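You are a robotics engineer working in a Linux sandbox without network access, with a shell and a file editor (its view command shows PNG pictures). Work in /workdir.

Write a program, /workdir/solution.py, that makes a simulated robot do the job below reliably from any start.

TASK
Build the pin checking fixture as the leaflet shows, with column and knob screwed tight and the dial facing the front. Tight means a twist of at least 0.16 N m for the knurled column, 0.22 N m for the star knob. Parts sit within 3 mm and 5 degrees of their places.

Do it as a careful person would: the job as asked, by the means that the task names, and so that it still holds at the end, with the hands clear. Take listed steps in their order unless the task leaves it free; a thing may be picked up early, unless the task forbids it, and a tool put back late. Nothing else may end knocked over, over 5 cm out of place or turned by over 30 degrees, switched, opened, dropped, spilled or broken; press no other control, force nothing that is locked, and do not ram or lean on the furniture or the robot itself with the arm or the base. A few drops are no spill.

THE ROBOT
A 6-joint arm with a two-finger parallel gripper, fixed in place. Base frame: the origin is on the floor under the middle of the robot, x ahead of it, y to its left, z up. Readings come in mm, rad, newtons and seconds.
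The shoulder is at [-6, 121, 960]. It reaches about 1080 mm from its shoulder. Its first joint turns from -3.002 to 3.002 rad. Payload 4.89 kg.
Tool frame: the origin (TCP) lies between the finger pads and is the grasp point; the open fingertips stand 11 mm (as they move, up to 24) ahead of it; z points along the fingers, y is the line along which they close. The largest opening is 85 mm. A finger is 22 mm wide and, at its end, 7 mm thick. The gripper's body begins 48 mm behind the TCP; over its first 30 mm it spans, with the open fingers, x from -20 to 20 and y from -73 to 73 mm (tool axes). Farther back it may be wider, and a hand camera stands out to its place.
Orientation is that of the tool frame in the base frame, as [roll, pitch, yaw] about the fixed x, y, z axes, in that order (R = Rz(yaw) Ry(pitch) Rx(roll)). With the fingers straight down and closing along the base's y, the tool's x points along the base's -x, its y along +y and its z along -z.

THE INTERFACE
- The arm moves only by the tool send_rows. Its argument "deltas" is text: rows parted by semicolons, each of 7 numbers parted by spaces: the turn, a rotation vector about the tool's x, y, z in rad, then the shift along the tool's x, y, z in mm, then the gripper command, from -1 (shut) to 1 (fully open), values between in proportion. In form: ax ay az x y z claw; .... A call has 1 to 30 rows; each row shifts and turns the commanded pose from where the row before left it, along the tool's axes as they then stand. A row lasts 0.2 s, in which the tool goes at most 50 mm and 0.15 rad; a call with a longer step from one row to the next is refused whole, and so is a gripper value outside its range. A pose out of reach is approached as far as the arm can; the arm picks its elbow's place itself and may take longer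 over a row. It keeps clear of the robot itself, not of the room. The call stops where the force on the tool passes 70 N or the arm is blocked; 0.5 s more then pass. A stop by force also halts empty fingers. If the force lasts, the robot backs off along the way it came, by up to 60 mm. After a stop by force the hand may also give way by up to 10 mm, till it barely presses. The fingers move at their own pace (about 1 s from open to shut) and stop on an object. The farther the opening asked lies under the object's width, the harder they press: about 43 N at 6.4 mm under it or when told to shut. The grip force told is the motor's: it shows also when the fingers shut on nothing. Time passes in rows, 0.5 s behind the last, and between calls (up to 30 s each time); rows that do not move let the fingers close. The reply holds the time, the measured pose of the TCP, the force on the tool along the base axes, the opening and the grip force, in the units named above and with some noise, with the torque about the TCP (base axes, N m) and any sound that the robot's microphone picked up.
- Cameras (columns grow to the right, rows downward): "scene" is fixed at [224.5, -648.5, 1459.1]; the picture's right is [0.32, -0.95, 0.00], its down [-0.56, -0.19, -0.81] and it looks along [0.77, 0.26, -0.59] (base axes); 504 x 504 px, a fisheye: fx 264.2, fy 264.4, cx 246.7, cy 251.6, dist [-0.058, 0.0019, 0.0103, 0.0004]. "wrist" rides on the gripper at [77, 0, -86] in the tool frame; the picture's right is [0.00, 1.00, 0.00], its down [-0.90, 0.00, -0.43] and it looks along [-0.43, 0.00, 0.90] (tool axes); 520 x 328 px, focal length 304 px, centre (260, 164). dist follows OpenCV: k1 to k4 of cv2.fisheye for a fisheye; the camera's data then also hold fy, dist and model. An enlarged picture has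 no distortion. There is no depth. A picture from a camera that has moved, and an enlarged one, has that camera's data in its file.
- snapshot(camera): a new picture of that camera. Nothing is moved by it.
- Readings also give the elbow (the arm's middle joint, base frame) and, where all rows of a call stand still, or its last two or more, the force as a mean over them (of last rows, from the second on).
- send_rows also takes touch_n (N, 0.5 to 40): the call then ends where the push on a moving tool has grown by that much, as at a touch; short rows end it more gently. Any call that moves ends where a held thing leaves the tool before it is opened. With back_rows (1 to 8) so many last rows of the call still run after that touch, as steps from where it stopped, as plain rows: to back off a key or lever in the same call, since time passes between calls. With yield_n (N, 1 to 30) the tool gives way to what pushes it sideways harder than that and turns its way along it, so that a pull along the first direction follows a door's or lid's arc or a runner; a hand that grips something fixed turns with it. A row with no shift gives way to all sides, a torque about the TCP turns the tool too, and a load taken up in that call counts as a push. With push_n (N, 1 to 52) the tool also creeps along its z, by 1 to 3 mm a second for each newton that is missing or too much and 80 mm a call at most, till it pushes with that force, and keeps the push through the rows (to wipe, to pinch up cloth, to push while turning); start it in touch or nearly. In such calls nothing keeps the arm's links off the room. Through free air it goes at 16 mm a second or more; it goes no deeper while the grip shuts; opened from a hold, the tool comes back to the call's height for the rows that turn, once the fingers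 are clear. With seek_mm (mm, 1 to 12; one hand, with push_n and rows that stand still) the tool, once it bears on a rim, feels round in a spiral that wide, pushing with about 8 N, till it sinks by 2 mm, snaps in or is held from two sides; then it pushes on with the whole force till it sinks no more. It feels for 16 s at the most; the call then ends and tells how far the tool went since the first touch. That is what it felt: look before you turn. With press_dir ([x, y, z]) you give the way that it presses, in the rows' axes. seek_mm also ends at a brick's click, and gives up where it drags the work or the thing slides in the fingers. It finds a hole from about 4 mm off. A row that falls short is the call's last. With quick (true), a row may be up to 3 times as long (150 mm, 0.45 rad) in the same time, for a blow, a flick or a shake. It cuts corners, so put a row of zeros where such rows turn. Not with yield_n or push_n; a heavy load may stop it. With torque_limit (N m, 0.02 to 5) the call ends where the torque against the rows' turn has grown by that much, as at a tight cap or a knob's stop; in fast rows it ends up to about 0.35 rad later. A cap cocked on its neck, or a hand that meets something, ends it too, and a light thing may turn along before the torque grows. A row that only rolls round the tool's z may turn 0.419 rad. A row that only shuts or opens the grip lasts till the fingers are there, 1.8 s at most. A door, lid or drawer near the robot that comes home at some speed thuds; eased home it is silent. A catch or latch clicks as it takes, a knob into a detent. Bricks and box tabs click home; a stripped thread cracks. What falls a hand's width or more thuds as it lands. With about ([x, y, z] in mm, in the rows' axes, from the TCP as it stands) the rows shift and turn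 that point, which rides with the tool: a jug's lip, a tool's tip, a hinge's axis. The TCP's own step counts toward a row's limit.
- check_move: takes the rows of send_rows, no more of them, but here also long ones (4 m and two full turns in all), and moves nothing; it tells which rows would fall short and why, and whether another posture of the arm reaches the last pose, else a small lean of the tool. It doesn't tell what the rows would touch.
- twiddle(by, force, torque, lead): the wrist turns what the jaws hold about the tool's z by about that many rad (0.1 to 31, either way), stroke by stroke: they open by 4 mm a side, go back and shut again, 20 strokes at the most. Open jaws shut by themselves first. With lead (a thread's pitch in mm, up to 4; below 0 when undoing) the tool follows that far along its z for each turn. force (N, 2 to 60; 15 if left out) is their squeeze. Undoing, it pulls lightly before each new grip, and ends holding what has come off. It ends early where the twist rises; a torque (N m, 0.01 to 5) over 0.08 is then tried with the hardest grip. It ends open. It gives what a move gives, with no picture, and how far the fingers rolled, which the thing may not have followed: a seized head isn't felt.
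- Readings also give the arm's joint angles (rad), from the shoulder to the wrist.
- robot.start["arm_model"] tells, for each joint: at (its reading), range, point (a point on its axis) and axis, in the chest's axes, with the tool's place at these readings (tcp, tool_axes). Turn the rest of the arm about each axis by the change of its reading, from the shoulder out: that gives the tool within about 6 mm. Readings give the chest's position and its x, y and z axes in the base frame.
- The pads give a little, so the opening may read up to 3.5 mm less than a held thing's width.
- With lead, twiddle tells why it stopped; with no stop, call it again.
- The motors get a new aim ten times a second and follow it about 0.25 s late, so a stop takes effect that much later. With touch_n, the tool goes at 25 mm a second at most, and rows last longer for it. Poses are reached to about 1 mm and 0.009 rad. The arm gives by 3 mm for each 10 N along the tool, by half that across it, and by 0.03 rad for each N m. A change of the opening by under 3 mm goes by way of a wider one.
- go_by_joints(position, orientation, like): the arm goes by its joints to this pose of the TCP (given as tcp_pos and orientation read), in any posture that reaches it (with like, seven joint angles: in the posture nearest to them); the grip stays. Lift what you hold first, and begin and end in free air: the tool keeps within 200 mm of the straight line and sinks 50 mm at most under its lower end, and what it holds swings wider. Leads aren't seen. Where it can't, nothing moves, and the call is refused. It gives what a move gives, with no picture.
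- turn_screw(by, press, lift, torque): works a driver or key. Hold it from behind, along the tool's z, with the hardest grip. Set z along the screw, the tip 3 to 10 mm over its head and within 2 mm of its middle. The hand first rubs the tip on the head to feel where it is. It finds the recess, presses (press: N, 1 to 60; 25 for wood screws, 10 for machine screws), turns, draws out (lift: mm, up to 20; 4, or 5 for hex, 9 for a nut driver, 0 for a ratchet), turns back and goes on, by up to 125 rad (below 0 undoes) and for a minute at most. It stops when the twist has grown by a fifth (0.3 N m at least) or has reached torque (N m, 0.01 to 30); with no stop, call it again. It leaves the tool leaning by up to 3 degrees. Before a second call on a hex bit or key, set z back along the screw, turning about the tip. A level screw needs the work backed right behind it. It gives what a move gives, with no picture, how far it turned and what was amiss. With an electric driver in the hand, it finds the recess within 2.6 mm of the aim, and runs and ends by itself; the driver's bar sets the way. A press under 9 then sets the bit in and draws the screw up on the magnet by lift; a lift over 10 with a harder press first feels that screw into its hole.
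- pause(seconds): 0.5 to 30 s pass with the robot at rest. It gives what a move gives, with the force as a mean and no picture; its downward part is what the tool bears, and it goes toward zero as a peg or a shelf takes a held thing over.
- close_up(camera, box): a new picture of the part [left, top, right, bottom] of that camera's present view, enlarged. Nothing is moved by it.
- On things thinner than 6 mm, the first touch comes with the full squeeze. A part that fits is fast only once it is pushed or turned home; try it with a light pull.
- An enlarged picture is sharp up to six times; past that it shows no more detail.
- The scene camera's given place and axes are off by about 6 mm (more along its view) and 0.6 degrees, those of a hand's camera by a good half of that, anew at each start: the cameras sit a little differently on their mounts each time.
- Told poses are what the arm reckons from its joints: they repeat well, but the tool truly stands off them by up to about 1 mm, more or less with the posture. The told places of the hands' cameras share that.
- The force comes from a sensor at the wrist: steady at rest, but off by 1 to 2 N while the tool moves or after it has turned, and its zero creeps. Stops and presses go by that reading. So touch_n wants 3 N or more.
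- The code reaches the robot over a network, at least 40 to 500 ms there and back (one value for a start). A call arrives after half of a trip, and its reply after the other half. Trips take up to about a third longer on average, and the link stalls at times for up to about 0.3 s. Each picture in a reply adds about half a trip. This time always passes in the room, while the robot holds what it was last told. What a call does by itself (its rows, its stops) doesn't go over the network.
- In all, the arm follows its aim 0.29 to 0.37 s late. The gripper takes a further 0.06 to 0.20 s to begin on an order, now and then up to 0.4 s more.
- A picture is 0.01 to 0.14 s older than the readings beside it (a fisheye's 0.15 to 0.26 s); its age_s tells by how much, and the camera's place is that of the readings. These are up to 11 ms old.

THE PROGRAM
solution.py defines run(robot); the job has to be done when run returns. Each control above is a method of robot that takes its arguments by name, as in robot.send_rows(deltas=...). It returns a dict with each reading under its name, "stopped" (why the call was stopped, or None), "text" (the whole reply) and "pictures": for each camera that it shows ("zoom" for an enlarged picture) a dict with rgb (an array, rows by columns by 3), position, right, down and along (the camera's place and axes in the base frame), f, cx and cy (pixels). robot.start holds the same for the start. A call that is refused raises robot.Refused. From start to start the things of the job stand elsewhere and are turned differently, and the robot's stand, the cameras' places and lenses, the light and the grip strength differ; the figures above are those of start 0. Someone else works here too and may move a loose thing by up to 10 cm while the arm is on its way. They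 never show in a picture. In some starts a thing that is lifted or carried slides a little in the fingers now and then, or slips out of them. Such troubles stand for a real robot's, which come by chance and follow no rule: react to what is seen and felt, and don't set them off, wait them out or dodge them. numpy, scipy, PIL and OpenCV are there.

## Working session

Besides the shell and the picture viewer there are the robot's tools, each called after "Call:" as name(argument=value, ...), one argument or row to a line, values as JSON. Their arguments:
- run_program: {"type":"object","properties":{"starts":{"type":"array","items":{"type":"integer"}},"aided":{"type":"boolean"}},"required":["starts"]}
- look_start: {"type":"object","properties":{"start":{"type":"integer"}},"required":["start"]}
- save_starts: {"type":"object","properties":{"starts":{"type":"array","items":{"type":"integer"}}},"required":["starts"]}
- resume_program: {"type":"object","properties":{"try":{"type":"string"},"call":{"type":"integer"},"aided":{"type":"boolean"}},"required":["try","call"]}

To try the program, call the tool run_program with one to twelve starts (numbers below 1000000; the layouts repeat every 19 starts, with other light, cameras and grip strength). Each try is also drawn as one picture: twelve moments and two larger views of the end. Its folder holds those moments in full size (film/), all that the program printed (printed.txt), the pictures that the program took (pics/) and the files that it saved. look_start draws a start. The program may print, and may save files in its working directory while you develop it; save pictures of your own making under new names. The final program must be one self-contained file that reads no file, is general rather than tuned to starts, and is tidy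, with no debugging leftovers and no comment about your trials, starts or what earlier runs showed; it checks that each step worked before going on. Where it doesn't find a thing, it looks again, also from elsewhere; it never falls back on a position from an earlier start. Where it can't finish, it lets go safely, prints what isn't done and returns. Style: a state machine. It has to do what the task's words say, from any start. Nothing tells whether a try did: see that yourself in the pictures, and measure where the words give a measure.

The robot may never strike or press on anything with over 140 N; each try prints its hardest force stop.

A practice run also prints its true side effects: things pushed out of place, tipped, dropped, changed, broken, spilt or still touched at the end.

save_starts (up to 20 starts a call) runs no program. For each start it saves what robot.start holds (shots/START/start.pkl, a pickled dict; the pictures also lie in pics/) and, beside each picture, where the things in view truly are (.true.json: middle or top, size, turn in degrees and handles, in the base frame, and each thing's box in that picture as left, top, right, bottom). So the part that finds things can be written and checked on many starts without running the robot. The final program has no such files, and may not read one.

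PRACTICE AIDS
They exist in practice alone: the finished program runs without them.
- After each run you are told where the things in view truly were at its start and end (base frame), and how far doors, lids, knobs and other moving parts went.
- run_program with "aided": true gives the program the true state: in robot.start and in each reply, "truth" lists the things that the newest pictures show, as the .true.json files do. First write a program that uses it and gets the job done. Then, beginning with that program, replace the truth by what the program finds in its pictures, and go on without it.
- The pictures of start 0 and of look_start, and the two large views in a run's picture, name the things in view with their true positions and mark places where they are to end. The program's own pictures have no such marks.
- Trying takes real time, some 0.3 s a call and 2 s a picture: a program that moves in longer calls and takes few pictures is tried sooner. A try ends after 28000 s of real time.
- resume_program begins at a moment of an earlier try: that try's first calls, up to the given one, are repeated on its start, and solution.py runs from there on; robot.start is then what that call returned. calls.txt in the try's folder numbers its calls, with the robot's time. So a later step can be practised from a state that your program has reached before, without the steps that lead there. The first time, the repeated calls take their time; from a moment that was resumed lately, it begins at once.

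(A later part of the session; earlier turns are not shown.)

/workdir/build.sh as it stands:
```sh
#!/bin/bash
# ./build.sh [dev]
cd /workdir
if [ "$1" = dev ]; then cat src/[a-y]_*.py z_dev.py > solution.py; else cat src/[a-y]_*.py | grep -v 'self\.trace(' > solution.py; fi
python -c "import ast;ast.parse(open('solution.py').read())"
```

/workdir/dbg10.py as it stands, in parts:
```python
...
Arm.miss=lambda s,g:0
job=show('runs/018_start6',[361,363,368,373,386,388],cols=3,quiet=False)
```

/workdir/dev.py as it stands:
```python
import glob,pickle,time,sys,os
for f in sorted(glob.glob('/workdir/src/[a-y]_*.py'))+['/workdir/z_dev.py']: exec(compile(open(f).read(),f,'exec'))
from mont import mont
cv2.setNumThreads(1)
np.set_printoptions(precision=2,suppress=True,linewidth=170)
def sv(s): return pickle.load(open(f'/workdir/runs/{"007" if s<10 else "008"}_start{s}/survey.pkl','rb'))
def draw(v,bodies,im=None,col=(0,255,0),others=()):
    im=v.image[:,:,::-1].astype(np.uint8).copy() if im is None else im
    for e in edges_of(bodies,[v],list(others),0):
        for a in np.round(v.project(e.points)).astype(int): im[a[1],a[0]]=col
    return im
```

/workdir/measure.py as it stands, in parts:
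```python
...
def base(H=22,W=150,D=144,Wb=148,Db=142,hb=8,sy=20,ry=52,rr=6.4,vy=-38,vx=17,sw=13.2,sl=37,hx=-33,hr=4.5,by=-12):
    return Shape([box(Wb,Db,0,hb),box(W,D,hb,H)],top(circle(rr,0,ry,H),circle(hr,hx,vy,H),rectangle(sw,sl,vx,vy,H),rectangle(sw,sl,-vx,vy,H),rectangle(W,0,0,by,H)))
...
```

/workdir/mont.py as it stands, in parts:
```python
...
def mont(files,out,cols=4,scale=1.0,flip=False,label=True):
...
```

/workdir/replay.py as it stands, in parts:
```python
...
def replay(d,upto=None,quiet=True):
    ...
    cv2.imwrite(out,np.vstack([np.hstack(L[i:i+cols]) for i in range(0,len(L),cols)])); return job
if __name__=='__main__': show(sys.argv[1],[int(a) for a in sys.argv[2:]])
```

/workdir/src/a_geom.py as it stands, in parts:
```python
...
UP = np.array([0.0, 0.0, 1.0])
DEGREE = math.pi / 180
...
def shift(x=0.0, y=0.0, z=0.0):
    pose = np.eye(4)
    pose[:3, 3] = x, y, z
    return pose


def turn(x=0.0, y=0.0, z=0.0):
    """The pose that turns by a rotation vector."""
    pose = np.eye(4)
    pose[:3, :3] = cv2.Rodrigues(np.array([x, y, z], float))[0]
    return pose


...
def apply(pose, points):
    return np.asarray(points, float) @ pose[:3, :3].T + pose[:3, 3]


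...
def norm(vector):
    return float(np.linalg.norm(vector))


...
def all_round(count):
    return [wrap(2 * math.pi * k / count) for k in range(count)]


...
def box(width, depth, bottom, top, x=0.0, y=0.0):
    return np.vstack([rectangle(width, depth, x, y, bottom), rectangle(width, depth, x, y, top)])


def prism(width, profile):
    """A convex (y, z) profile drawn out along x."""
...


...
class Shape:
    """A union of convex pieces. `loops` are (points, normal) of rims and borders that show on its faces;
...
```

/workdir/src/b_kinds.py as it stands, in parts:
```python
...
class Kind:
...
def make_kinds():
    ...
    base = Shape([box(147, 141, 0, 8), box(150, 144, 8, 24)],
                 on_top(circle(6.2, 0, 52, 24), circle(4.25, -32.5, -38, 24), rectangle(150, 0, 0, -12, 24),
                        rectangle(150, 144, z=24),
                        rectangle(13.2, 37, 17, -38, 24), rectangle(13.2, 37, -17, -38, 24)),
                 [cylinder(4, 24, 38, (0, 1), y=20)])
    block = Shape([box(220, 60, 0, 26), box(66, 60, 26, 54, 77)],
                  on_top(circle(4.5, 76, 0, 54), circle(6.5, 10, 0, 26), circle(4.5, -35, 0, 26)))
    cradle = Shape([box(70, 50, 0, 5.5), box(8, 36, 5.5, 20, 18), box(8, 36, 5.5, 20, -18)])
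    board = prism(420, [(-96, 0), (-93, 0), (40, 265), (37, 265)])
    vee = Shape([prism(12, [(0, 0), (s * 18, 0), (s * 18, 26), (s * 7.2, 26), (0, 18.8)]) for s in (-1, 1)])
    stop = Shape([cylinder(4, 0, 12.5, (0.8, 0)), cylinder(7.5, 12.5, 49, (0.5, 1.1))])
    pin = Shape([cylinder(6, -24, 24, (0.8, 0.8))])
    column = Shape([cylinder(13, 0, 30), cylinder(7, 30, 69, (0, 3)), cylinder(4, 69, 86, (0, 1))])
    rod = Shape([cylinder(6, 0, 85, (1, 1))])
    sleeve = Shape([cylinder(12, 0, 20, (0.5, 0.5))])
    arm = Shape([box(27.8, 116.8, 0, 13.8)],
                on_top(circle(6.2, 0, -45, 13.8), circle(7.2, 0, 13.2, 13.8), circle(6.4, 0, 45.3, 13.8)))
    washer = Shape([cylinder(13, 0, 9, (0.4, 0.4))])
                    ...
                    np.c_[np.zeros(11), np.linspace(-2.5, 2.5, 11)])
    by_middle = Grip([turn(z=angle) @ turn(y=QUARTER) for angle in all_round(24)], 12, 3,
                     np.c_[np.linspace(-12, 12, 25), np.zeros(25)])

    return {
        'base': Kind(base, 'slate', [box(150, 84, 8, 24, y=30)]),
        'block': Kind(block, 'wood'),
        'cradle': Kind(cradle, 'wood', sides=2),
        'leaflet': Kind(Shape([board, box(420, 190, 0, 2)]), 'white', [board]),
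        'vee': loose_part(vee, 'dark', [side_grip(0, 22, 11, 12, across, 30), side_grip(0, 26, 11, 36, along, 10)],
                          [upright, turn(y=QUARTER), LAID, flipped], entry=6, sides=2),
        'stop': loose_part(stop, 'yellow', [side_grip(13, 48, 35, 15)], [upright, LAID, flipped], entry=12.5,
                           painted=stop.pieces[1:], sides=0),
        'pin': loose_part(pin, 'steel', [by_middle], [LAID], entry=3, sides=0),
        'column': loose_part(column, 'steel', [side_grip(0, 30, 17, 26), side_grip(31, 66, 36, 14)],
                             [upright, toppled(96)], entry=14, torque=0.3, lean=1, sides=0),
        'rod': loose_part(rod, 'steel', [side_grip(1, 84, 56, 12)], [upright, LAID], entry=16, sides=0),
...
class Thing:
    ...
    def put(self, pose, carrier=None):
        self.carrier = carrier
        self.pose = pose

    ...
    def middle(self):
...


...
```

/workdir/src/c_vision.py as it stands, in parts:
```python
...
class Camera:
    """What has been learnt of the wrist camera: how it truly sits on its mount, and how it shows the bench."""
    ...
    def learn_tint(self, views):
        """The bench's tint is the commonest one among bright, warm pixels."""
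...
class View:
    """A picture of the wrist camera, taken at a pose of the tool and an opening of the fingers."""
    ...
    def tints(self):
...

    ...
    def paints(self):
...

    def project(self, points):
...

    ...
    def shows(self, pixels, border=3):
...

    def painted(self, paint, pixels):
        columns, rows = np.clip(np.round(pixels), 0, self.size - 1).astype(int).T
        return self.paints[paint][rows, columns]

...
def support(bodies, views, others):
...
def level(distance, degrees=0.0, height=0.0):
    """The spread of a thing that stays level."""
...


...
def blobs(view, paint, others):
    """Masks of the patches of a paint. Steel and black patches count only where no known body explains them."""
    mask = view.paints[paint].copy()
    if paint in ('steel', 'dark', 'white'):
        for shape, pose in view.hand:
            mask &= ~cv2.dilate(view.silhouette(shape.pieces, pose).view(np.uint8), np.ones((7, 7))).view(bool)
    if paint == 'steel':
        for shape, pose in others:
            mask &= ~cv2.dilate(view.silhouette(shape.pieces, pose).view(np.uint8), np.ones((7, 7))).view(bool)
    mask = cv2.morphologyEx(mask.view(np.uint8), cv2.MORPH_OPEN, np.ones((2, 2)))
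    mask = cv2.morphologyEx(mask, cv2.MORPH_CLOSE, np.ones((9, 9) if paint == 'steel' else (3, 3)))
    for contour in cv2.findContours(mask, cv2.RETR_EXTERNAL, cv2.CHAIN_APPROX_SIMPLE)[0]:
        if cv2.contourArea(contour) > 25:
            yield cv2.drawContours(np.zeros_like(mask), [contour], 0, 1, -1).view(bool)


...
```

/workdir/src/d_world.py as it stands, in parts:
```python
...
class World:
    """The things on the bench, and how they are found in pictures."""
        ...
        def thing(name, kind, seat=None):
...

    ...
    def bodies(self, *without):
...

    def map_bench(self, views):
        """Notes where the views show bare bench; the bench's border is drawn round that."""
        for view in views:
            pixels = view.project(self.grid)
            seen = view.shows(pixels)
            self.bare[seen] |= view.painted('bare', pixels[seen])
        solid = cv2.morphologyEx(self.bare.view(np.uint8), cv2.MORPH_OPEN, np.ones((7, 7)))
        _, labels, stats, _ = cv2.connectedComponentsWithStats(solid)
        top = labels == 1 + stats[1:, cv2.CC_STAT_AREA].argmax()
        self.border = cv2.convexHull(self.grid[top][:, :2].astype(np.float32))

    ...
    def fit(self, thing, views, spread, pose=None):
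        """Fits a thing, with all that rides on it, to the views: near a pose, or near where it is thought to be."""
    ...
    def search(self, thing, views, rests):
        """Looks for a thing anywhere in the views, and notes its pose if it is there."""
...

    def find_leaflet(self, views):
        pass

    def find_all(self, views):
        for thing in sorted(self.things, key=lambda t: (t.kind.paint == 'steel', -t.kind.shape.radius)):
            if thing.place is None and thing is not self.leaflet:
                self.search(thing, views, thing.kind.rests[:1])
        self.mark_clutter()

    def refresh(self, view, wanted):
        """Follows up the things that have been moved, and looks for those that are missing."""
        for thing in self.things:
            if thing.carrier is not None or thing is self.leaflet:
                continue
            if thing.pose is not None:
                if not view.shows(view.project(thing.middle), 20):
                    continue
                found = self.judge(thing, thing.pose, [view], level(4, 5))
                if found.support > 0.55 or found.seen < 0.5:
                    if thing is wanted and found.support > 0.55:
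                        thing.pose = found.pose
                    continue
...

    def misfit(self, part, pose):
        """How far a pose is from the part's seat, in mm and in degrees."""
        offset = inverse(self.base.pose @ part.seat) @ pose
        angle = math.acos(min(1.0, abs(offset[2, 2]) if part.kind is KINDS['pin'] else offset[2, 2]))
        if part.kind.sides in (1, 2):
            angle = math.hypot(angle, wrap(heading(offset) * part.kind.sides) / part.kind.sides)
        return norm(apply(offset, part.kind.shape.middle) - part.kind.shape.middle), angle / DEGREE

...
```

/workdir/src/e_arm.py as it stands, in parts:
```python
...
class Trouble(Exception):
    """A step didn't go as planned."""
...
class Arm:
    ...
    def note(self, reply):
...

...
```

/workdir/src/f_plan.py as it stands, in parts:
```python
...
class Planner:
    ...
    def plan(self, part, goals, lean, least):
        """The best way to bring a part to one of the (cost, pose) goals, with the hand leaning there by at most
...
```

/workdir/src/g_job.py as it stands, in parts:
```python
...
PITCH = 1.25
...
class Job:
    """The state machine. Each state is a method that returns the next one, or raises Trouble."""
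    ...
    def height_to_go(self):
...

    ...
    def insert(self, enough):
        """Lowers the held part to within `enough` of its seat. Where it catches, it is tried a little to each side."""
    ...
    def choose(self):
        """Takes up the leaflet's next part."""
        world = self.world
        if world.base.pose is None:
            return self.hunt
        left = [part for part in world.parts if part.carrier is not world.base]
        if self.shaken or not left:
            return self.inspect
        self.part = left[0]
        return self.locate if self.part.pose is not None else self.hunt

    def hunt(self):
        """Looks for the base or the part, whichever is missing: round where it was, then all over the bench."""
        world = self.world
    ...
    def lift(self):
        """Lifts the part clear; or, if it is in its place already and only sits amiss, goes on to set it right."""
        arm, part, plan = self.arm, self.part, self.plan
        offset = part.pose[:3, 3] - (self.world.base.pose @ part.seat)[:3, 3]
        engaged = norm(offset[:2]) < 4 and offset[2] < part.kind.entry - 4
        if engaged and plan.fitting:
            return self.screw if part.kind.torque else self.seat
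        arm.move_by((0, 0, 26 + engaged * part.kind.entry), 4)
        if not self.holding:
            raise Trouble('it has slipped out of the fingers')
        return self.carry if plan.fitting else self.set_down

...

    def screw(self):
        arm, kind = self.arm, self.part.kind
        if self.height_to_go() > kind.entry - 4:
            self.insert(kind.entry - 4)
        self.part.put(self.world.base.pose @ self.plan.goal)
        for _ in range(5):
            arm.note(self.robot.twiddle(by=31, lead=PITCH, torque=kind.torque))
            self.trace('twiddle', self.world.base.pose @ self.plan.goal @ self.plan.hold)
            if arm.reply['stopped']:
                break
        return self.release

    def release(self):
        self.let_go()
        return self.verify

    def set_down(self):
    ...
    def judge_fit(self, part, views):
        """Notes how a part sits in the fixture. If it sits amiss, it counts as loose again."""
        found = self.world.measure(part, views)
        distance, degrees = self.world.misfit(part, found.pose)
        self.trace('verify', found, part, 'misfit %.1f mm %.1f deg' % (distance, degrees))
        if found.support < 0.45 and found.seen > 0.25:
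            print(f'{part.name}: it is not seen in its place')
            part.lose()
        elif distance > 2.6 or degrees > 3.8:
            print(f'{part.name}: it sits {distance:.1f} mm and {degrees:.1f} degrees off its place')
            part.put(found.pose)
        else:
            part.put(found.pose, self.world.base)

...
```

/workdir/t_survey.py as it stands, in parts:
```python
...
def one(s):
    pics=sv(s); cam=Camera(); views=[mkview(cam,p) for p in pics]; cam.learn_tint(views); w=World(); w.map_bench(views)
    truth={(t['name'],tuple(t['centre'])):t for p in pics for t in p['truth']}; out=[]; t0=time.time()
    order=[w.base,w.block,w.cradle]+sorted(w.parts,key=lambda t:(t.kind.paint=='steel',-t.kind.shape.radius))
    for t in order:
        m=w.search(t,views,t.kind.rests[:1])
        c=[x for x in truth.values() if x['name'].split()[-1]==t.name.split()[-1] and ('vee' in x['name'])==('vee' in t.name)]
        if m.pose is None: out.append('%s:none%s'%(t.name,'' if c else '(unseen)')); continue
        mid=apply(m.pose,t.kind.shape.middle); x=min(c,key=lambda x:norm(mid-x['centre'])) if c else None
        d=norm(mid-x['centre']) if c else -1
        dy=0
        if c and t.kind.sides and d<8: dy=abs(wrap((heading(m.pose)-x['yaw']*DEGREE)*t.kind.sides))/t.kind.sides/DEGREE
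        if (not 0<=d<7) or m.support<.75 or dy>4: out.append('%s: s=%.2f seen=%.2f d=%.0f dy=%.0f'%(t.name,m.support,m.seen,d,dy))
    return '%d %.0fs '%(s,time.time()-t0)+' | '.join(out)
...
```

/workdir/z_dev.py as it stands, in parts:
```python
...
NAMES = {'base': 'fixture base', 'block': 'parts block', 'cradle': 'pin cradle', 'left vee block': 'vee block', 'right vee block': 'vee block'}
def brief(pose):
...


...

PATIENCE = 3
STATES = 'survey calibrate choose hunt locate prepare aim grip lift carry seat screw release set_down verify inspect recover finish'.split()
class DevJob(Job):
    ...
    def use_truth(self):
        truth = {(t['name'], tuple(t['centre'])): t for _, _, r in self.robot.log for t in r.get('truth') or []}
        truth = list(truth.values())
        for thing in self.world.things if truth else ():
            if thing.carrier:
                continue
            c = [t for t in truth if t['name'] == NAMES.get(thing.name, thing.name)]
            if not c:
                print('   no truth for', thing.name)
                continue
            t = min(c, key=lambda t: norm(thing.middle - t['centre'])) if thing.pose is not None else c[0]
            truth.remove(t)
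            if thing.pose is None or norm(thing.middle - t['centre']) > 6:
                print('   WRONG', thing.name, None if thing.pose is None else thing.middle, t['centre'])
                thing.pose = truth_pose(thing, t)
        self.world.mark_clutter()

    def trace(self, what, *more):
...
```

View /workdir/pics/d.png

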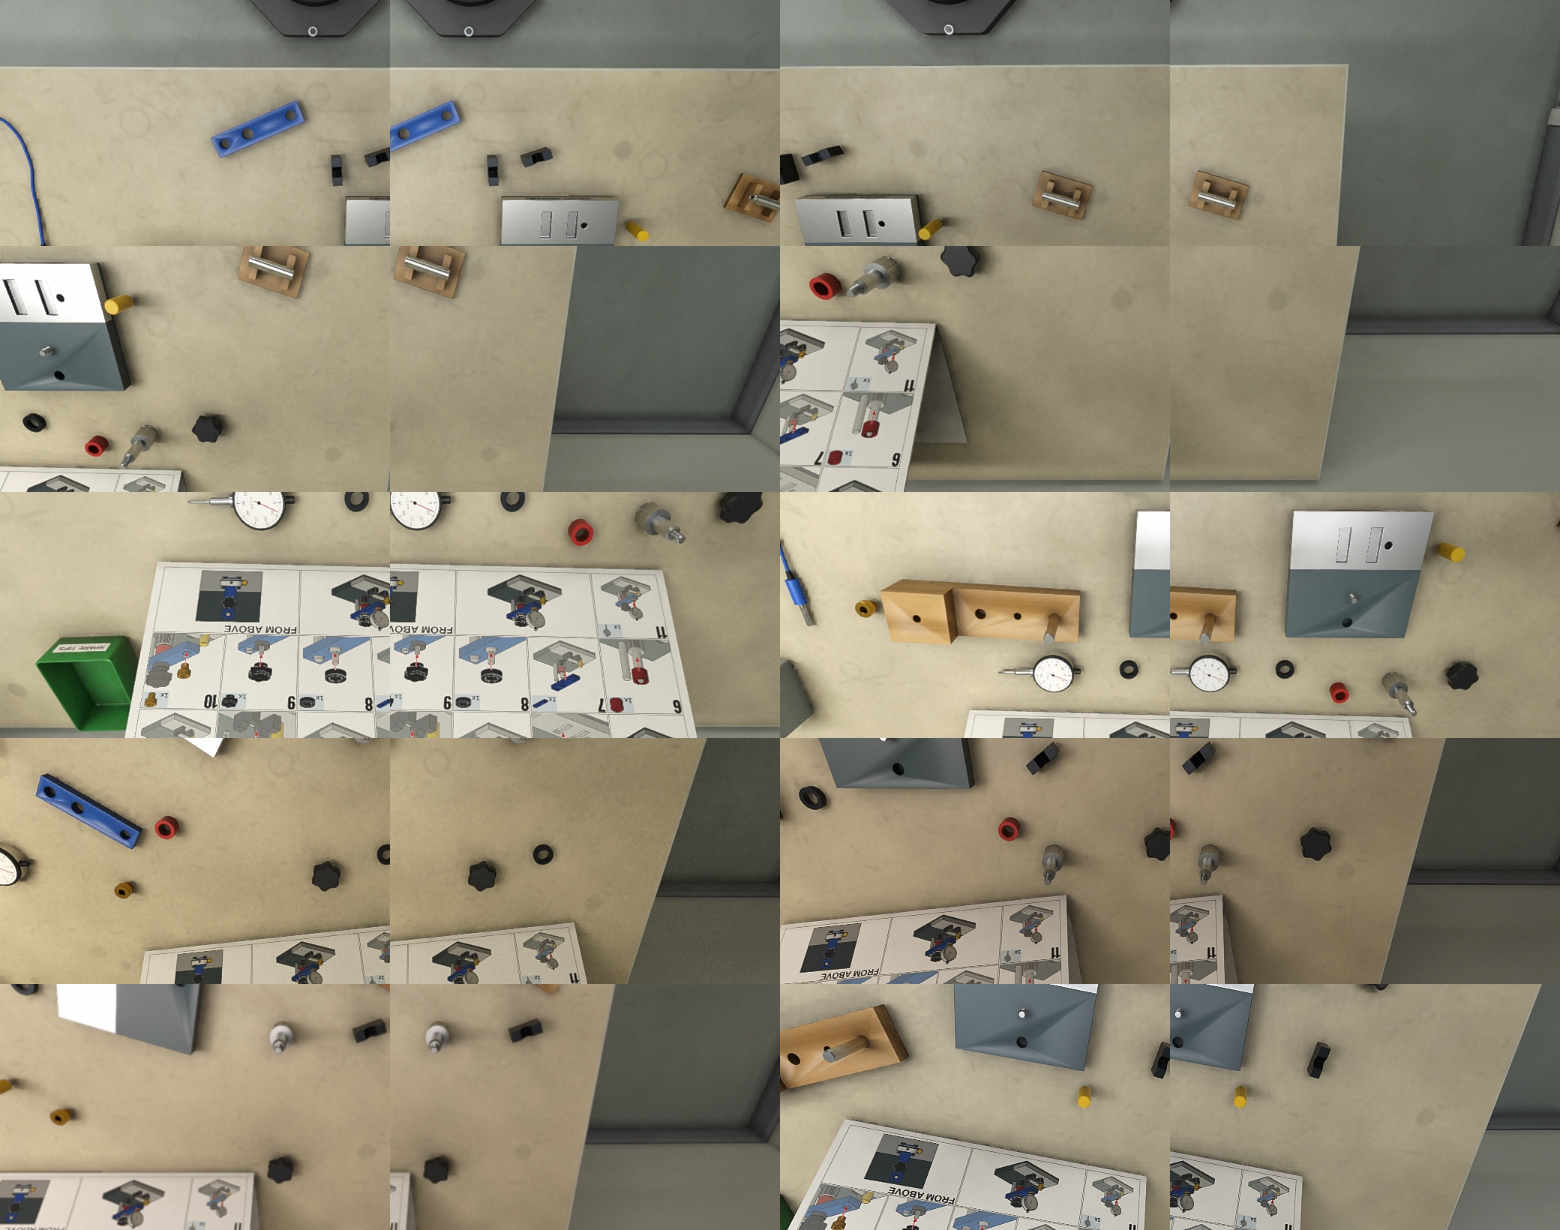

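```bash
cd /workdir; python - <<'E'
s=open('src/b_kinds.py').read()
s=s.replace("""    board = prism(420, [(-96, 0), (-93, 0), (40, 265), (37, 265)])
""","""    leaflet = Shape([prism(420, [(-96, 0), (96, 0), (40, 265)])])
""")
s=s.replace("""Kind(Shape([board, box(420, 190, 0, 2)]), 'white', [board]),""","""Kind(leaflet, 'white'),""")
open('src/b_kinds.py','w').write(s)
s=open('src/d_world.py').read()
s=s.replace("""        for view in views:
            pixels = view.project(self.grid)
            seen = view.shows(pixels)
            self.bare[seen] |= view.painted('bare', pixels[seen])
""","""        self.bare |= self.sightings(views, 'bare') > 0
""")
s=s.replace("""    def map_bench(self, views):""","""    def sightings(self, views, paint, height=0.0):
        \"\"\"For each cell of the grid, raised to a height over the bench: how many of the views show a paint there.\"\"\"
        return sum((view.shows(pixels) & view.painted(paint, pixels)).astype(np.float32)
                   for view in views for pixels in [view.project(self.grid + height * UP)])

    def map_bench(self, views):""")
s=s.replace("""    def find_leaflet(self, views):
        pass
""","""    def find_leaflet(self, views):
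        \"\"\"Puts the leaflet where its leaning front covers most white and least bare bench, if its edges show there.\"\"\"
        shape, shares = self.leaflet.kind.shape, np.linspace(0, 1, 12) ** 2
        foot, ridge = shape.points[0], shape.points[2]
        lines = [np.linspace(end, end * [-1, 1, 1], 85) for end in foot + np.outer(shares, ridge - foot)]
        layers = [self.sightings(views, 'white', line[0, 2]) - 3 * self.sightings(views, 'bare', line[0, 2])
                  for line in lines]
        best, pose = 0, None
        for angle in all_round(120):
            score = 0
            for line, layer in zip(lines, layers):
                kernel = np.zeros((101, 101), np.float32)
                kernel[tuple(np.round(apply(turn(z=angle), line)[:, :2] / 5 + 50).astype(int).T)] = 1
                score = score + cv2.filter2D(layer, -1, kernel, borderType=cv2.BORDER_CONSTANT) / kernel.sum()
            if score.max() > best:
                best, pose = score.max(), shift(*self.grid[np.unravel_index(score.argmax(), score.shape)]) @ turn(z=angle)
        if pose is not None:
            found = self.fit(self.leaflet, views, level(25, 4), pose)
            self.dbg = best, pose, found
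            self.leaflet.pose = found.pose if found.support > 0.4 else None
""")
open('src/d_world.py','w').write(s)
s=open('src/c_vision.py').read()
s=s.replace("""        columns, rows = np.clip(np.round(pixels), 0, self.size - 1).astype(int).T
""","""        columns, rows = np.moveaxis(np.clip(np.round(pixels), 0, self.size - 1).astype(int), -1, 0)
""")
open('src/c_vision.py','w').write(s)
E
cat >> dev.py <<'E'
def old_survey(s):
    pics=sv(s)
    def tool(p): T=shift(*p['tcp']); T[:3,:3]=p['R']; return T
    cam=Camera(pics[0],tool(pics[0])); views=[View(cam,p,tool(p),85) for p in pics]; cam.learn_tint(views)
    return views,list({(t['name'],tuple(t['centre'])):t for p in pics for t in p['truth']}.values())
E
cat > t_leaf.py <<'E'
from replay import *
ims=[]
for s in range(19):
    views,truth=old_survey(s); w=World(); w.map_bench(views); w.dbg=None; t0=time.time(); w.find_leaflet(views)
    t=[(x['centre'],x['yaw']) for x in truth if x['name']=='leaflet']
    if w.dbg: print(s,'%.1fs'%(time.time()-t0),'score %.1f'%w.dbg[0],brief(w.dbg[1])[[0,1,5]],brief(w.dbg[2].pose)[[0,1,5]],'s=%.2f seen %.2f'%(w.dbg[2].support,w.dbg[2].seen),t)
job=replay('runs/018_start6',upto=32); w=job.world; print(w.dbg[0],brief(w.dbg[1]),brief(w.dbg[2].pose),w.dbg[2].support)
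P=shift(892,15,740)@turn(z=-91*DEGREE)
mont([draw(v,[(w.leaflet.kind.shape,P)]) for v in job.overview[4:10]],'pics/d.png',3)
E
OMP_NUM_THREADS=1 timeout 560 python t_leaf.py
```

```text
0 6.8s score 12.5 [790. 395.  78.] [774.94 407.47  80.61] s=0.19 seen 0.35 []
1 6.5s score 12.5 [795. 125.  84.] [804.01 146.54  88.26] s=0.27 seen 0.44 []
2 6.5s score 0.2 [ 315. -190.  -90.] [ 314.49 -190.    -89.93] s=0.59 seen 0.29 []
3 6.8s score 14.8 [750. 270.  84.] [738.9  272.01  80.38] s=0.26 seen 0.46 []
4 6.6s score 11.1 [745. 355.  96.] [737.9  331.86  95.5 ] s=0.14 seen 0.39 [([927.0, 382.0, 873.0], -82.0)]
5 7.2s score 4.8 [820.  70.  87.] [840.79  84.44  91.83] s=0.21 seen 0.35 []
6 7.0s score 12.8 [780. -15.  96.] [763.17   9.1   90.08] s=0.36 seen 0.33 [([892.0, 15.0, 873.0], -91.0)]
7 7.0s score 1.4 [365. 210.  90.] [364.81 205.38  90.08] s=0.59 seen 0.27 []
8 5.9s score 12.5 [755. 430.  72.] [730.27 434.39  75.13] s=0.16 seen 0.52 [([871.0, 372.0, 873.0], -98.0)]
9 5.5s score 17.0 [695. 175.  96.] [717.54 155.17  96.57] s=0.29 seen 0.51 [([879.0, 190.0, 873.0], -83.0)]
10 6.1s score 0.7 [395. 125.  90.] [394.6  121.35  90.01] s=0.46 seen 0.52 []
11 5.6s score 0.2 [ 395. -245.   90.] [ 394.86 -246.08   90.34] s=0.34 seen 0.45 []
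12 5.8s score 13.4 [720. 130.  90.] [727.7  125.55  89.49] s=0.17 seen 0.59 [([901.0, 127.0, 873.0], -90.0)]
13 5.7s score 15.4 [750. 205.  96.] [726.66 219.59  94.41] s=0.21 seen 0.57 []
14 6.0s score 2.9 [365. 175.  90.] [364.86 156.39  89.89] s=0.54 seen 0.33 []
15 6.6s score 12.7 [725. 370.  81.] [726.92 378.53  79.74] s=0.27 seen 0.52 [([910.0, 349.0, 873.0], -100.0)]
16 6.9s score 0.2 [ 395. -240.   96.] [ 422.53 -255.2    92.73] s=0.08 seen 0.45 []
17 6.9s score 15.6 [760. 305.  78.] [742.65 316.26  79.44] s=0.36 seen 0.41 [([862.0, 268.0, 873.0], -103.0)]
18 7.0s score 13.9 [760. 390.  81.] [765.61 393.31  80.05] s=0.15 seen 0.35 [([867.0, 370.0, 873.0], -100.0)]
20.15294 [895.  15. 740.  -0.  -0. -93.] [887.3    6.05 740.     0.    -0.   -91.32] 0.7069804072380066
```

```bash
cd /workdir; python - <<'E'
s=open('src/d_world.py').read()
a=s.index("    def find_leaflet"); b=s.index("    def find_all")
s=s[:a]+'''    def find_leaflet(self, views):
        """Finds the leaflet by its leaning front, which faces the robot: white, with bare bench before its foot."""
        foot, _, ridge = self.leaflet.kind.shape.points[:3]
        ends = [foot - [0, 12, 0], *(foot + np.outer(np.linspace(0.1, 0.8, 8) ** 2, ridge - foot))]
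        layers = [self.sightings(views, 'white', z) - 3 * self.sightings(views, 'bare', z) for _, _, z in ends]
        layers[0] *= -1
        best, pose = 0, None
        for angle in np.arange(-135, -44, 2) * DEGREE:
            score = 0
            for end, layer in zip(ends, layers):
                line = apply(turn(z=angle), np.linspace(end, end * [-1, 1, 1], 85))
                kernel = np.zeros((101, 101), np.float32)
                kernel[tuple(np.round(line[:, :2] / 5 + 50).astype(int).T)] = 1
                score += cv2.filter2D(layer, -1, kernel / kernel.sum(), borderType=cv2.BORDER_CONSTANT)
            if score.max() > best:
                best, pose = score.max(), shift(*self.grid[np.unravel_index(score.argmax(), score.shape)]) @ turn(z=angle)
        found = self.fit(self.leaflet, views, level(20, 3), pose)
        self.dbg = best, pose, found
        self.leaflet.pose = found.pose if found.support > 0.4 else None

'''+s[b:]
open('src/d_world.py','w').write(s)
E
OMP_NUM_THREADS=1 timeout 560 python t_leaf.py
```

```text
0 2.5s score 12.4 [965. 315. -99.] [962.64 323.24 -99.84] s=0.95 seen 0.30 []
1 2.4s score 12.5 [980. 105. -97.] [978.   100.16 -96.54] s=0.88 seen 0.29 []
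2 2.3s score 5.6 [1020.  215.  -89.] [1020.  215.  -89.] s=0.00 seen 0.00 []
3 2.3s score 14.8 [940. 255. -97.] [937.05 257.61 -96.95] s=0.93 seen 0.34 []
4 2.2s score 13.1 [930. 380. -83.] [927.22 373.91 -82.83] s=0.81 seen 0.26 [([927.0, 382.0, 873.0], -82.0)]
5 2.3s score 9.1 [1010.   85.  -93.] [1010.77   87.42  -94.43] s=0.97 seen 0.15 []
6 2.3s score 14.0 [890.  15. -91.] [886.12  15.08 -91.36] s=0.90 seen 0.26 [([892.0, 15.0, 873.0], -91.0)]
7 2.1s score 7.9 [1015.  145.  -91.] [1015.93  144.97  -91.23] s=0.50 seen 0.07 []
8 2.3s score 13.7 [880. 370. -97.] [876.3  374.02 -98.2 ] s=0.71 seen 0.30 [([871.0, 372.0, 873.0], -98.0)]
9 2.4s score 16.1 [885. 190. -83.] [888.05 187.39 -83.06] s=0.91 seen 0.38 [([879.0, 190.0, 873.0], -83.0)]
10 2.5s score 7.2 [1015.   80.  -91.] [995.53  75.92 -91.96] s=0.08 seen 0.24 []
11 2.3s score 7.8 [1020.  300.  -89.] [1020.  300.  -89.] s=0.00 seen 0.00 []
12 2.4s score 15.8 [915. 125. -89.] [906.47 125.41 -89.64] s=0.90 seen 0.38 [([901.0, 127.0, 873.0], -90.0)]
13 2.3s score 15.3 [940. 225. -83.] [937.11 216.98 -83.32] s=0.84 seen 0.33 []
14 2.4s score 7.8 [1020.  290.  -89.] [1020.  290.  -89.] s=0.00 seen 0.00 []
15 2.5s score 13.9 [ 915.  345. -101.] [ 909.26  343.52 -100.17] s=0.98 seen 0.31 [([910.0, 349.0, 873.0], -100.0)]
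16 2.3s score 7.6 [1015.  125.  -91.] [1015.  125.  -91.] s=0.00 seen 0.00 []
17 2.4s score 15.9 [ 870.  270. -103.] [ 873.78  272.28 -102.75] s=0.92 seen 0.41 [([862.0, 268.0, 873.0], -103.0)]
18 2.3s score 14.1 [ 870.  370. -101.] [870.1  380.73 -99.94] s=0.83 seen 0.31 [([867.0, 370.0, 873.0], -100.0)]
26.31765 [890.  15. 740.  -0.  -0. -91.] [887.54  15.44 740.    -0.    -0.   -91.33] 0.7885593771934509
```

View /workdir/pics/d.png

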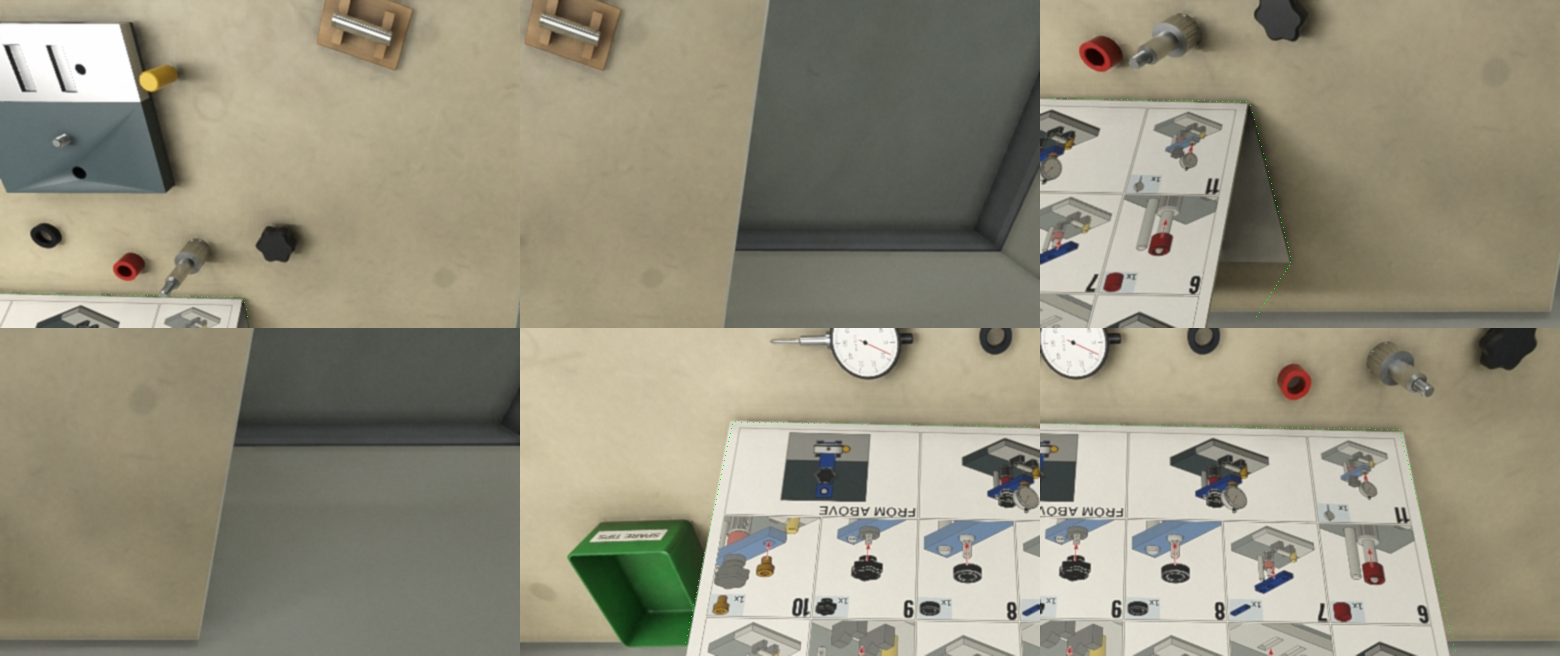

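```bash
cd /workdir; python - <<'E'
s=open('src/d_world.py').read()
s=s.replace("        self.dbg = best, pose, found\n","")
s=s.replace("""        best, pose = 0, None
        for angle in np.arange""","""        best, pose = -math.inf, None
        for angle in np.arange""")
s=s.replace('''    def misfit(self, part, pose):''','''    def engaged(self, part):
        """Whether the part is on or in its place, though not necessarily home."""
        offset = part.pose[:3, 3] - (self.base.pose @ part.seat)[:3, 3]
        return norm(offset[:2]) < 5 and offset[2] < max(part.kind.entry - 4, 2)

    def misfit(self, part, pose):''')
open('src/d_world.py','w').write(s)

s=open('src/c_vision.py').read()
s=s.replace('''    """Masks of the patches of a paint. Steel and black patches count only where no known body explains them."""
    mask = view.paints[paint].copy()
''','''    """Masks of the patches of a paint. Steel mirrors the bench, so any sharp detail may be steel; but
    only where no known body explains it."""
    mask = view.paints[paint].copy()
    if paint == 'steel':
        mask |= cv2.morphologyEx(view.tints[..., 2], cv2.MORPH_GRADIENT, np.ones((3, 3))) > 0.16
''')
open('src/c_vision.py','w').write(s)

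s=open('src/g_job.py').read()
s=s.replace('''        self.part = left[0]
        return self.locate if self.part.pose is not None else self.hunt
''','''        self.part = left[0]
        if self.part.pose is None:
            return self.hunt
        return self.prepare if world.engaged(self.part) else self.locate
''')
s=s.replace('''        offset = part.pose[:3, 3] - (self.world.base.pose @ part.seat)[:3, 3]
        engaged = norm(offset[:2]) < 4 and offset[2] < part.kind.entry - 4
''','''        engaged = self.world.engaged(part)
''')
a=s.index("    def screw(self):"); b=s.index("    def release(self):")
s=s[:a]+'''    def screw(self):
        """Sets the part on its thread and turns it till the twist has risen to its torque."""
        arm, part = self.arm, self.part
        if self.height_to_go() > part.kind.entry - 3:
            self.insert(part.kind.entry - 3)
        part.put(self.world.base.pose @ self.plan.goal)
        for _ in range(5):
            stopped = arm.note(self.robot.twiddle(by=31, lead=PITCH, torque=part.kind.torque))['stopped']
            self.trace('twiddle', self.world.base.pose @ self.plan.goal @ self.plan.hold)
            if stopped:
                break
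        if 'rose to the torque' not in (stopped or ''):
            raise Trouble(f'it has not come tight ({stopped or "it keeps turning"})')
        return self.release

'''+s[b:]
s=s.replace("distance > 2.6 or degrees > 3.8","distance > 2.7 or degrees > 4.5")
open('src/g_job.py','w').write(s)
s=open('z_dev.py').read()
s=s.replace("PATIENCE = 3","PATIENCE = 5")
s=s.replace("""            if thing.carrier:
                continue
""","""            if thing.carrier:
                continue
            if thing is self.world.leaflet:
                print('   leaflet', None if thing.pose is None else brief(thing.pose)[[0, 1, 5]], [t['centre'] for t in truth if t['name'] == 'leaflet'][:1])
                continue
""")
open('z_dev.py','w').write(s)
E
cat > t_find.py <<'E'
"""python t_find.py RUN...: survey detection against the truth in the run's log."""
from replay import *
from multiprocessing import Pool
def one(d):
    t0=time.time(); DevJob.use_truth=lambda s:None
    class Done(BaseException): pass
    def stop(s): raise Stop
    Job.choose=stop
    job=replay('runs/'+d); w=job.world
    truth=list({(t['name'],tuple(t['centre'])):t for _,_,r in job.robot.log for t in r.get('truth') or []}.values()); out=[]
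    for th in w.things:
        c=[t for t in truth if t['name']==NAMES.get(th.name,th.name)]
        if th.pose is None: out.append(th.name+':none'+('' if c else '(unseen)')); continue
        if not c: out.append(th.name+':no truth '+str(th.middle.round())); continue
        t=min(c,key=lambda t:norm(th.middle-t['centre'])); dd=norm(th.middle-t['centre'])
        s=support([th.body],job.overview,w.bodies(th))[0]
        if dd>(15 if th is w.leaflet else 4) or s<.7: out.append('%s d=%.0f s=%.2f'%(th.name,dd,s))
    return '%s %.0fs '%(d,time.time()-t0)+' | '.join(out)
if __name__=='__main__':
    with Pool(2) as p:
        for r in p.imap(one,sys.argv[1:]): print(r,flush=True)
E
OMP_NUM_THREADS=1 timeout 560 python t_find.py 018_start6
```

```text
018_start6 24s leaflet d=5 s=0.50
```

```bash
cd /workdir
./build.sh dev
```

```text
(no output)
```

Call:
run_program(
  starts=[0,1,2,3],
  aided=true,
)

```text
start 0: the program ran to its end; ended at 290 s after 171 calls; force stops 0; side effects: none; picture: runs/019_start0/film.png
truly, at the start (base frame, mm): fixture base middle [707.0, 178.0, 759.0], turned -88.0 degrees; vee block middle [643.0, 293.0, 753.0], turned -108.0 degrees; reference pin middle [522.0, 421.0, 763.0], turned 13.0 degrees; guide rod middle [716.0, 40.0, 788.0], turned -81.0 degrees; height sleeve middle [612.0, 345.0, 750.0], turned -26.0 degrees; gauge arm middle [506.0, -152.0, 747.0], turned 65.0 degrees; dial gauge middle [626.0, -115.0, 750.0], turned 160.0 degrees; knurled column middle [765.0, 332.0, 783.0], turned 46.0 degrees; star knob middle [661.0, 556.0, 752.0], turned 60.0 degrees; pin cradle middle [522.0, 421.0, 750.0], turned -77.0 degrees
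truly, at the end (base frame, mm): fixture base middle [707.0, 178.0, 759.0], turned -88.0 degrees; vee block middle [586.0, 514.0, 753.0], turned 164.0 degrees; vee block middle [643.0, 293.0, 753.0], turned -108.0 degrees; reference pin middle [522.0, 421.0, 763.0], turned 13.0 degrees; end stop middle [673.0, 60.0, 764.0], turned -103.0 degrees; guide rod middle [716.0, 40.0, 788.0], turned -81.0 degrees; height sleeve middle [612.0, 345.0, 750.0], turned -26.0 degrees; gauge arm middle [506.0, -152.0, 747.0], turned 65.0 degrees; dial gauge middle [626.0, -115.0, 750.0], turned 160.0 degrees; knurled column middle [765.0, 332.0, 783.0], turned 46.0 degrees; star knob middle [661.0, 556.0, 752.0], turned 60.0 degrees; leaflet middle [966.0, 315.0, 873.0], turned -100.0 degrees; parts block middle [728.0, -40.0, 767.0], turned -81.0 degrees; pin cradle middle [522.0, 421.0, 750.0], turned -77.0 degrees

start 1: the program ran to its end; ended at 368 s after 195 calls; force stops 0; side effects: none; picture: runs/019_start1/film.png
truly, at the start (base frame, mm): fixture base middle [725.0, 133.0, 759.0], turned -164.0 degrees; vee block middle [469.0, 206.0, 753.0], turned -7.0 degrees; vee block middle [632.0, 531.0, 753.0], turned 95.0 degrees; reference pin middle [563.0, 421.0, 763.0], turned 7.0 degrees; end stop middle [530.0, 215.0, 764.0], turned -62.0 degrees; guide rod middle [722.0, -21.0, 788.0], turned -67.0 degrees; height sleeve middle [637.0, 253.0, 750.0], turned -170.0 degrees; gauge arm middle [589.0, -165.0, 747.0], turned -115.0 degrees; thick washer middle [673.0, 353.0, 744.0], turned 152.0 degrees; brass bush middle [518.0, 34.0, 751.0], turned -5.0 degrees; dial gauge middle [581.0, 7.0, 750.0], turned -8.0 degrees; knurled column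 middle [688.0, 300.0, 783.0], turned 56.0 degrees; star knob middle [773.0, 394.0, 752.0], turned 69.0 degrees; pin cradle middle [563.0, 421.0, 750.0], turned -83.0 degrees
truly, at the end (base frame, mm): fixture base middle [725.0, 133.0, 759.0], turned -164.0 degrees; vee block middle [699.0, 165.0, 771.0], turned -164.0 degrees; vee block middle [731.0, 174.0, 771.0], turned 16.0 degrees; end stop middle [746.0, 179.0, 776.0], turned -89.0 degrees; guide rod middle [722.0, -21.0, 788.0], turned -67.0 degrees; height sleeve middle [637.0, 253.0, 750.0], turned -170.0 degrees; gauge arm middle [589.0, -165.0, 747.0], turned -115.0 degrees; brass bush middle [518.0, 34.0, 751.0], turned -5.0 degrees; dial gauge middle [581.0, 7.0, 750.0], turned -8.0 degrees; knurled column middle [688.0, 300.0, 783.0], turned 56.0 degrees; star knob middle [773.0, 394.0, 752.0], turned 69.0 degrees; stock tub middle [1010.0, -260.0, 770.0], turned -88.0 degrees; diameter gauge head middle [805.0, -415.0, 788.0], turned -90.0 degrees; parts block middle [754.0, -94.0, 767.0], turned -67.0 degrees; blue plug middle [675.0, -327.0, 747.0], turned -90.0 degrees; length gauge head middle [805.0, -515.0, 788.0], turned -90.0 degrees

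start 2: the program ran to its end; ended at 365 s after 169 calls; force stops 0; side effects: none; picture: runs/019_start2/film.png
truly, at the start (base frame, mm): fixture base middle [831.0, 247.0, 759.0], turned -5.0 degrees; vee block middle [687.0, 332.0, 753.0], turned -173.0 degrees; vee block middle [832.0, 422.0, 753.0], turned 158.0 degrees; reference pin middle [569.0, 625.0, 763.0], turned -8.0 degrees; end stop middle [609.0, 235.0, 764.0], turned -89.0 degrees; guide rod middle [815.0, 93.0, 788.0], turned -67.0 degrees; height sleeve middle [752.0, 415.0, 750.0], turned 24.0 degrees; gauge arm middle [712.0, 181.0, 747.0], turned 9.0 degrees; thick washer middle [899.0, 530.0, 744.0], turned -124.0 degrees; brass bush middle [690.0, 28.0, 751.0], turned 62.0 degrees; dial gauge middle [587.0, -22.0, 750.0], turned -13.0 degrees; knurled column middle [698.0, 461.0, 783.0], turned -49.0 degrees; star knob middle [739.0, 556.0, 752.0], turned -82.0 degrees; pin cradle middle [569.0, 625.0, 750.0], turned -98.0 degrees
truly, at the end (base frame, mm): fixture base middle [831.0, 247.0, 759.0], turned -5.0 degrees; vee block middle [811.0, 211.0, 771.0], turned 176.0 degrees; vee block middle [845.0, 208.0, 771.0], turned 175.0 degrees; end stop middle [796.0, 212.0, 776.0], turned -20.0 degrees; guide rod middle [815.0, 93.0, 788.0], turned -67.0 degrees; height sleeve middle [752.0, 415.0, 750.0], turned 24.0 degrees; gauge arm middle [712.0, 181.0, 747.0], turned 9.0 degrees; thick washer middle [899.0, 530.0, 744.0], turned -124.0 degrees; brass bush middle [690.0, 28.0, 751.0], turned 62.0 degrees; dial gauge middle [587.0, -22.0, 750.0], turned -13.0 degrees; knurled column middle [698.0, 461.0, 783.0], turned -49.0 degrees; star knob middle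 [739.0, 556.0, 752.0], turned -82.0 degrees; blue plug middle [775.0, -227.0, 747.0], turned -90.0 degrees; blue lead middle [636.0, -295.0, 743.0]; blue plug middle [775.0, -363.0, 747.0], turned -90.0 degrees; diameter gauge head middle [905.0, -315.0, 788.0], turned -90.0 degrees

start 3: the program ran to its end; ended at 1201 s after 545 calls; force stops 0; side effects: none; picture: runs/019_start3/film.png
truly, at the start (base frame, mm): fixture base middle [566.0, 21.0, 759.0], turned 30.0 degrees; vee block middle [702.0, 440.0, 753.0], turned 53.0 degrees; vee block middle [531.0, 463.0, 753.0], turned 93.0 degrees; reference pin middle [517.0, 554.0, 763.0], turned -27.0 degrees; guide rod middle [723.0, 88.0, 788.0], turned -92.0 degrees; height sleeve middle [652.0, 388.0, 750.0], turned -34.0 degrees; gauge arm middle [884.0, -51.0, 747.0], turned -171.0 degrees; dial gauge middle [629.0, 280.0, 750.0], turned 33.0 degrees; knurled column middle [663.0, 494.0, 783.0], turned 32.0 degrees; star knob middle [660.0, 576.0, 752.0], turned -54.0 degrees
truly, at the end (base frame, mm): fixture base middle [566.0, 22.0, 759.0], turned 30.0 degrees; vee block middle [570.0, -20.0, 771.0], turned 30.0 degrees; vee block middle [599.0, -3.0, 771.0], turned 30.0 degrees; reference pin middle [585.0, -11.0, 785.0], turned -60.0 degrees; end stop middle [557.0, -28.0, 776.0], turned 103.0 degrees; guide rod middle [539.0, 66.0, 790.0], turned 149.0 degrees; gauge arm middle [563.0, 27.0, 821.0], turned 33.0 degrees; thick washer middle [556.0, 39.0, 833.0], turned 17.0 degrees; brass bush middle [587.0, -10.0, 826.0], turned 123.0 degrees; dial gauge middle [587.0, -10.0, 848.0], turned 30.0 degrees; knurled column middle [556.0, 39.0, 808.0], turned 66.0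 degrees; star knob middle [556.0, 39.0, 850.0], turned -73.0 degrees; parts block middle [721.0, 8.0, 767.0], turned -92.0 degrees; blue lead middle [536.0, -295.0, 743.0]
```

```bash
cd /workdir; cat > ts.sh <<'E'
#!/bin/bash
# short trace: troubles, plans that are not plain, verifies out of the ordinary
for d in "$@"; do echo "=== $d"; python - "$d" <<'P'
import sys,re
out=[];touch=0
for l in open('/workdir/runs/%s/trace.txt'%sys.argv[1]):
    l=l.rstrip()
    if l.startswith('   touch'): touch+=1; continue
    if l.startswith('>>'):
        if touch>1: out.append('   touches %d'%touch)
        touch=0; last=l
        if l.split()[1] in('hunt','recover','finish','set_down','inspect'): out.append(l)
        continue
    m=re.search(r's=([0-9.]+)',l)
    if l.startswith(('   base','   load','   aim')) and m and float(m.group(1))>=0.62: continue
    if l.startswith(('   grip','   hover','   set down','   leaflet [')): continue
    if l.startswith('   twiddle') and (l.endswith('  ') or 'rose to the torque' in l or l.split()[-2]=='w'): continue
    if l.startswith('   calibration') and float(l.split()[1])>0.85: continue
    if l.startswith('   plan') and ' FIT ' in l: continue
    if l.startswith('   IN-HAND'):
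        v=[float(x) for x in re.findall(r'-?\d+\.?\d*',l)]
        if max(map(abs,v[:3]))<1.5 and v[3]<3: continue
    if l.startswith('   verify'):
        a,b=map(float,re.search(r'misfit (\S+) mm (\S+) deg',l).groups())
        if a<1.8 and b<3.4 and float(m.group(1))>0.6: continue
    out.append(l[:170]+('' if l.startswith('   plan') else '  @'+' '.join(last.split()[1:2]+last.split()[-2:-1])))
print('\n'.join(out[:int(__import__('os').environ.get('N',40))]))
P
done
E
chmod +x ts.sh; N=25 ./ts.sh 019_start{0,1,2,3}
```

```text
=== 019_start0
   calibration 0.5538171529769897 [-0.08  0.09  4.12 -0.22 -0.08 -0.02]  @calibrate 19
bench, calibrate: the views of the base do not agree  @calibrate 19
>> recover  call 31 t=50
   calibration 0.5474215149879456 [ 0.24 -1.78  3.58 -0.18 -0.41 -0.18]  @calibrate 53
bench, calibrate: the views of the base do not agree  @calibrate 53
>> recover  call 65 t=108
   calibration 0.5409765243530273 [ 0.13 -2.41  3.49 -0.28 -0.37 -0.17]  @calibrate 87
bench, calibrate: the views of the base do not agree  @calibrate 87
>> recover  call 99 t=166
   calibration 0.5557968616485596 [-0.43 -0.93  3.47  0.01 -0.25 -0.11]  @calibrate 121
bench, calibrate: the views of the base do not agree  @calibrate 121
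>> recover  call 133 t=223
   calibration 0.5535547137260437 [-0.66 -1.27  3.56 -0.09 -0.24 -0.11]  @calibrate 155
bench, calibrate: the views of the base do not agree  @calibrate 155
>> recover  call 167 t=281
>> finish  call 170 t=288
Not done: left vee block, right vee block, end stop, reference pin, knurled column, guide rod, height sleeve, gauge arm, thick washer, star knob, brass bush, dial gauge  @finish 170
=== 019_start1
reference pin, lift: it has slipped out of the fingers  @lift 129
>> recover reference pin call 130 t=238
>> inspect reference pin call 133 t=245
>> hunt reference pin call 139 t=261
reference pin, hunt: the reference pin is not found  @hunt 139
>> recover reference pin call 164 t=313
>> hunt reference pin call 166 t=315
reference pin, prepare: there is no way to grip it  @prepare 188
>> recover reference pin call 188 t=358
reference pin, prepare: there is no way to grip it  @prepare 192
>> recover reference pin call 192 t=364
>> finish reference pin call 194 t=367
Not done: reference pin, knurled column, guide rod, height sleeve, gauge arm, thick washer, star knob, brass bush, dial gauge  @finish 194
=== 019_start2
reference pin, lift: it has slipped out of the fingers  @lift 129
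>> recover reference pin call 130 t=274
>> inspect reference pin call 133 t=281
>> hunt reference pin call 140 t=300
>> hunt reference pin call 164 t=355
>> finish reference pin call 168 t=363
Not done: reference pin, knurled column, guide rod, height sleeve, gauge arm, thick washer, star knob, brass bush, dial gauge  @finish 168
=== 019_start3
   touches 2
   plan thick washer MOVE w 26 open 42 lean pick 30 tips [2.7 4.7 7.6] goal [ 540. -270.  740.   -0.   -0. -180.]
>> set_down thick washer call 282 t=596
   verify s=0.83 seen=0.85 [ 0.02  0.29 -0.17 -0.06 -0.05  0.38] brass bush misfit 2.8 mm 0.1 deg  @verify 377
brass bush: it sits 2.8 mm and 0.1 degrees off its place  @verify 377
   verify s=0.84 seen=0.84 [-0.04 -0.35 -0.25 -0.04  0.06  0.05] brass bush misfit 2.8 mm 0.1 deg  @verify 398
brass bush: it sits 2.8 mm and 0.1 degrees off its place  @verify 398
   verify s=0.84 seen=0.84 [-0.07  0.05 -0.18 -0.13 -0.03 -0.12] brass bush misfit 2.7 mm 0.1 deg  @verify 419
   verify s=0.83 seen=0.97 [ 0.03 -0.39 -1.41  0.19 -0.06 -0.12] dial gauge misfit 3.1 mm 0.2 deg  @verify 450
dial gauge: it sits 3.1 mm and 0.2 degrees off its place  @verify 450
   verify s=0.84 seen=0.97 [ 0.37 -0.09 -0.45 -0.5  -0.07  0.02] dial gauge misfit 3.1 mm 0.5 deg  @verify 471
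dial gauge: it sits 3.1 mm and 0.5 degrees off its place  @verify 471
   verify s=0.82 seen=0.96 [ 0.27  0.15 -0.26 -0.4  -0.05  0.07] dial gauge misfit 3.0 mm 0.4 deg  @verify 492
dial gauge: it sits 3.0 mm and 0.4 degrees off its place  @verify 492
   verify s=0.88 seen=0.97 [ 0.38 -0.06 -0.37 -0.33 -0.03 -0.05] dial gauge misfit 3.1 mm 0.3 deg  @verify 513
dial gauge: it sits 3.1 mm and 0.3 degrees off its place  @verify 513
   verify s=0.84 seen=0.97 [-0.38  0.16 -0.51 -0.39 -0.21 -0.18] dial gauge misfit 2.4 mm 0.5 deg  @verify 534
>> inspect dial gauge call 538 t=1183
   verify s=0.90 seen=0.25 [-0.42  0.12  0.59 -0.03  0.03 -0.02] brass bush misfit 2.3 mm 0.2 deg  @inspect 538
   verify s=0.91 seen=0.94 [-0.03  0.11 -0.02  0.42  0.3   0.23] dial gauge misfit 2.3 mm 0.1 deg  @inspect 538
>> finish dial gauge call 544 t=1197
The fixture is built.  @finish 544
```

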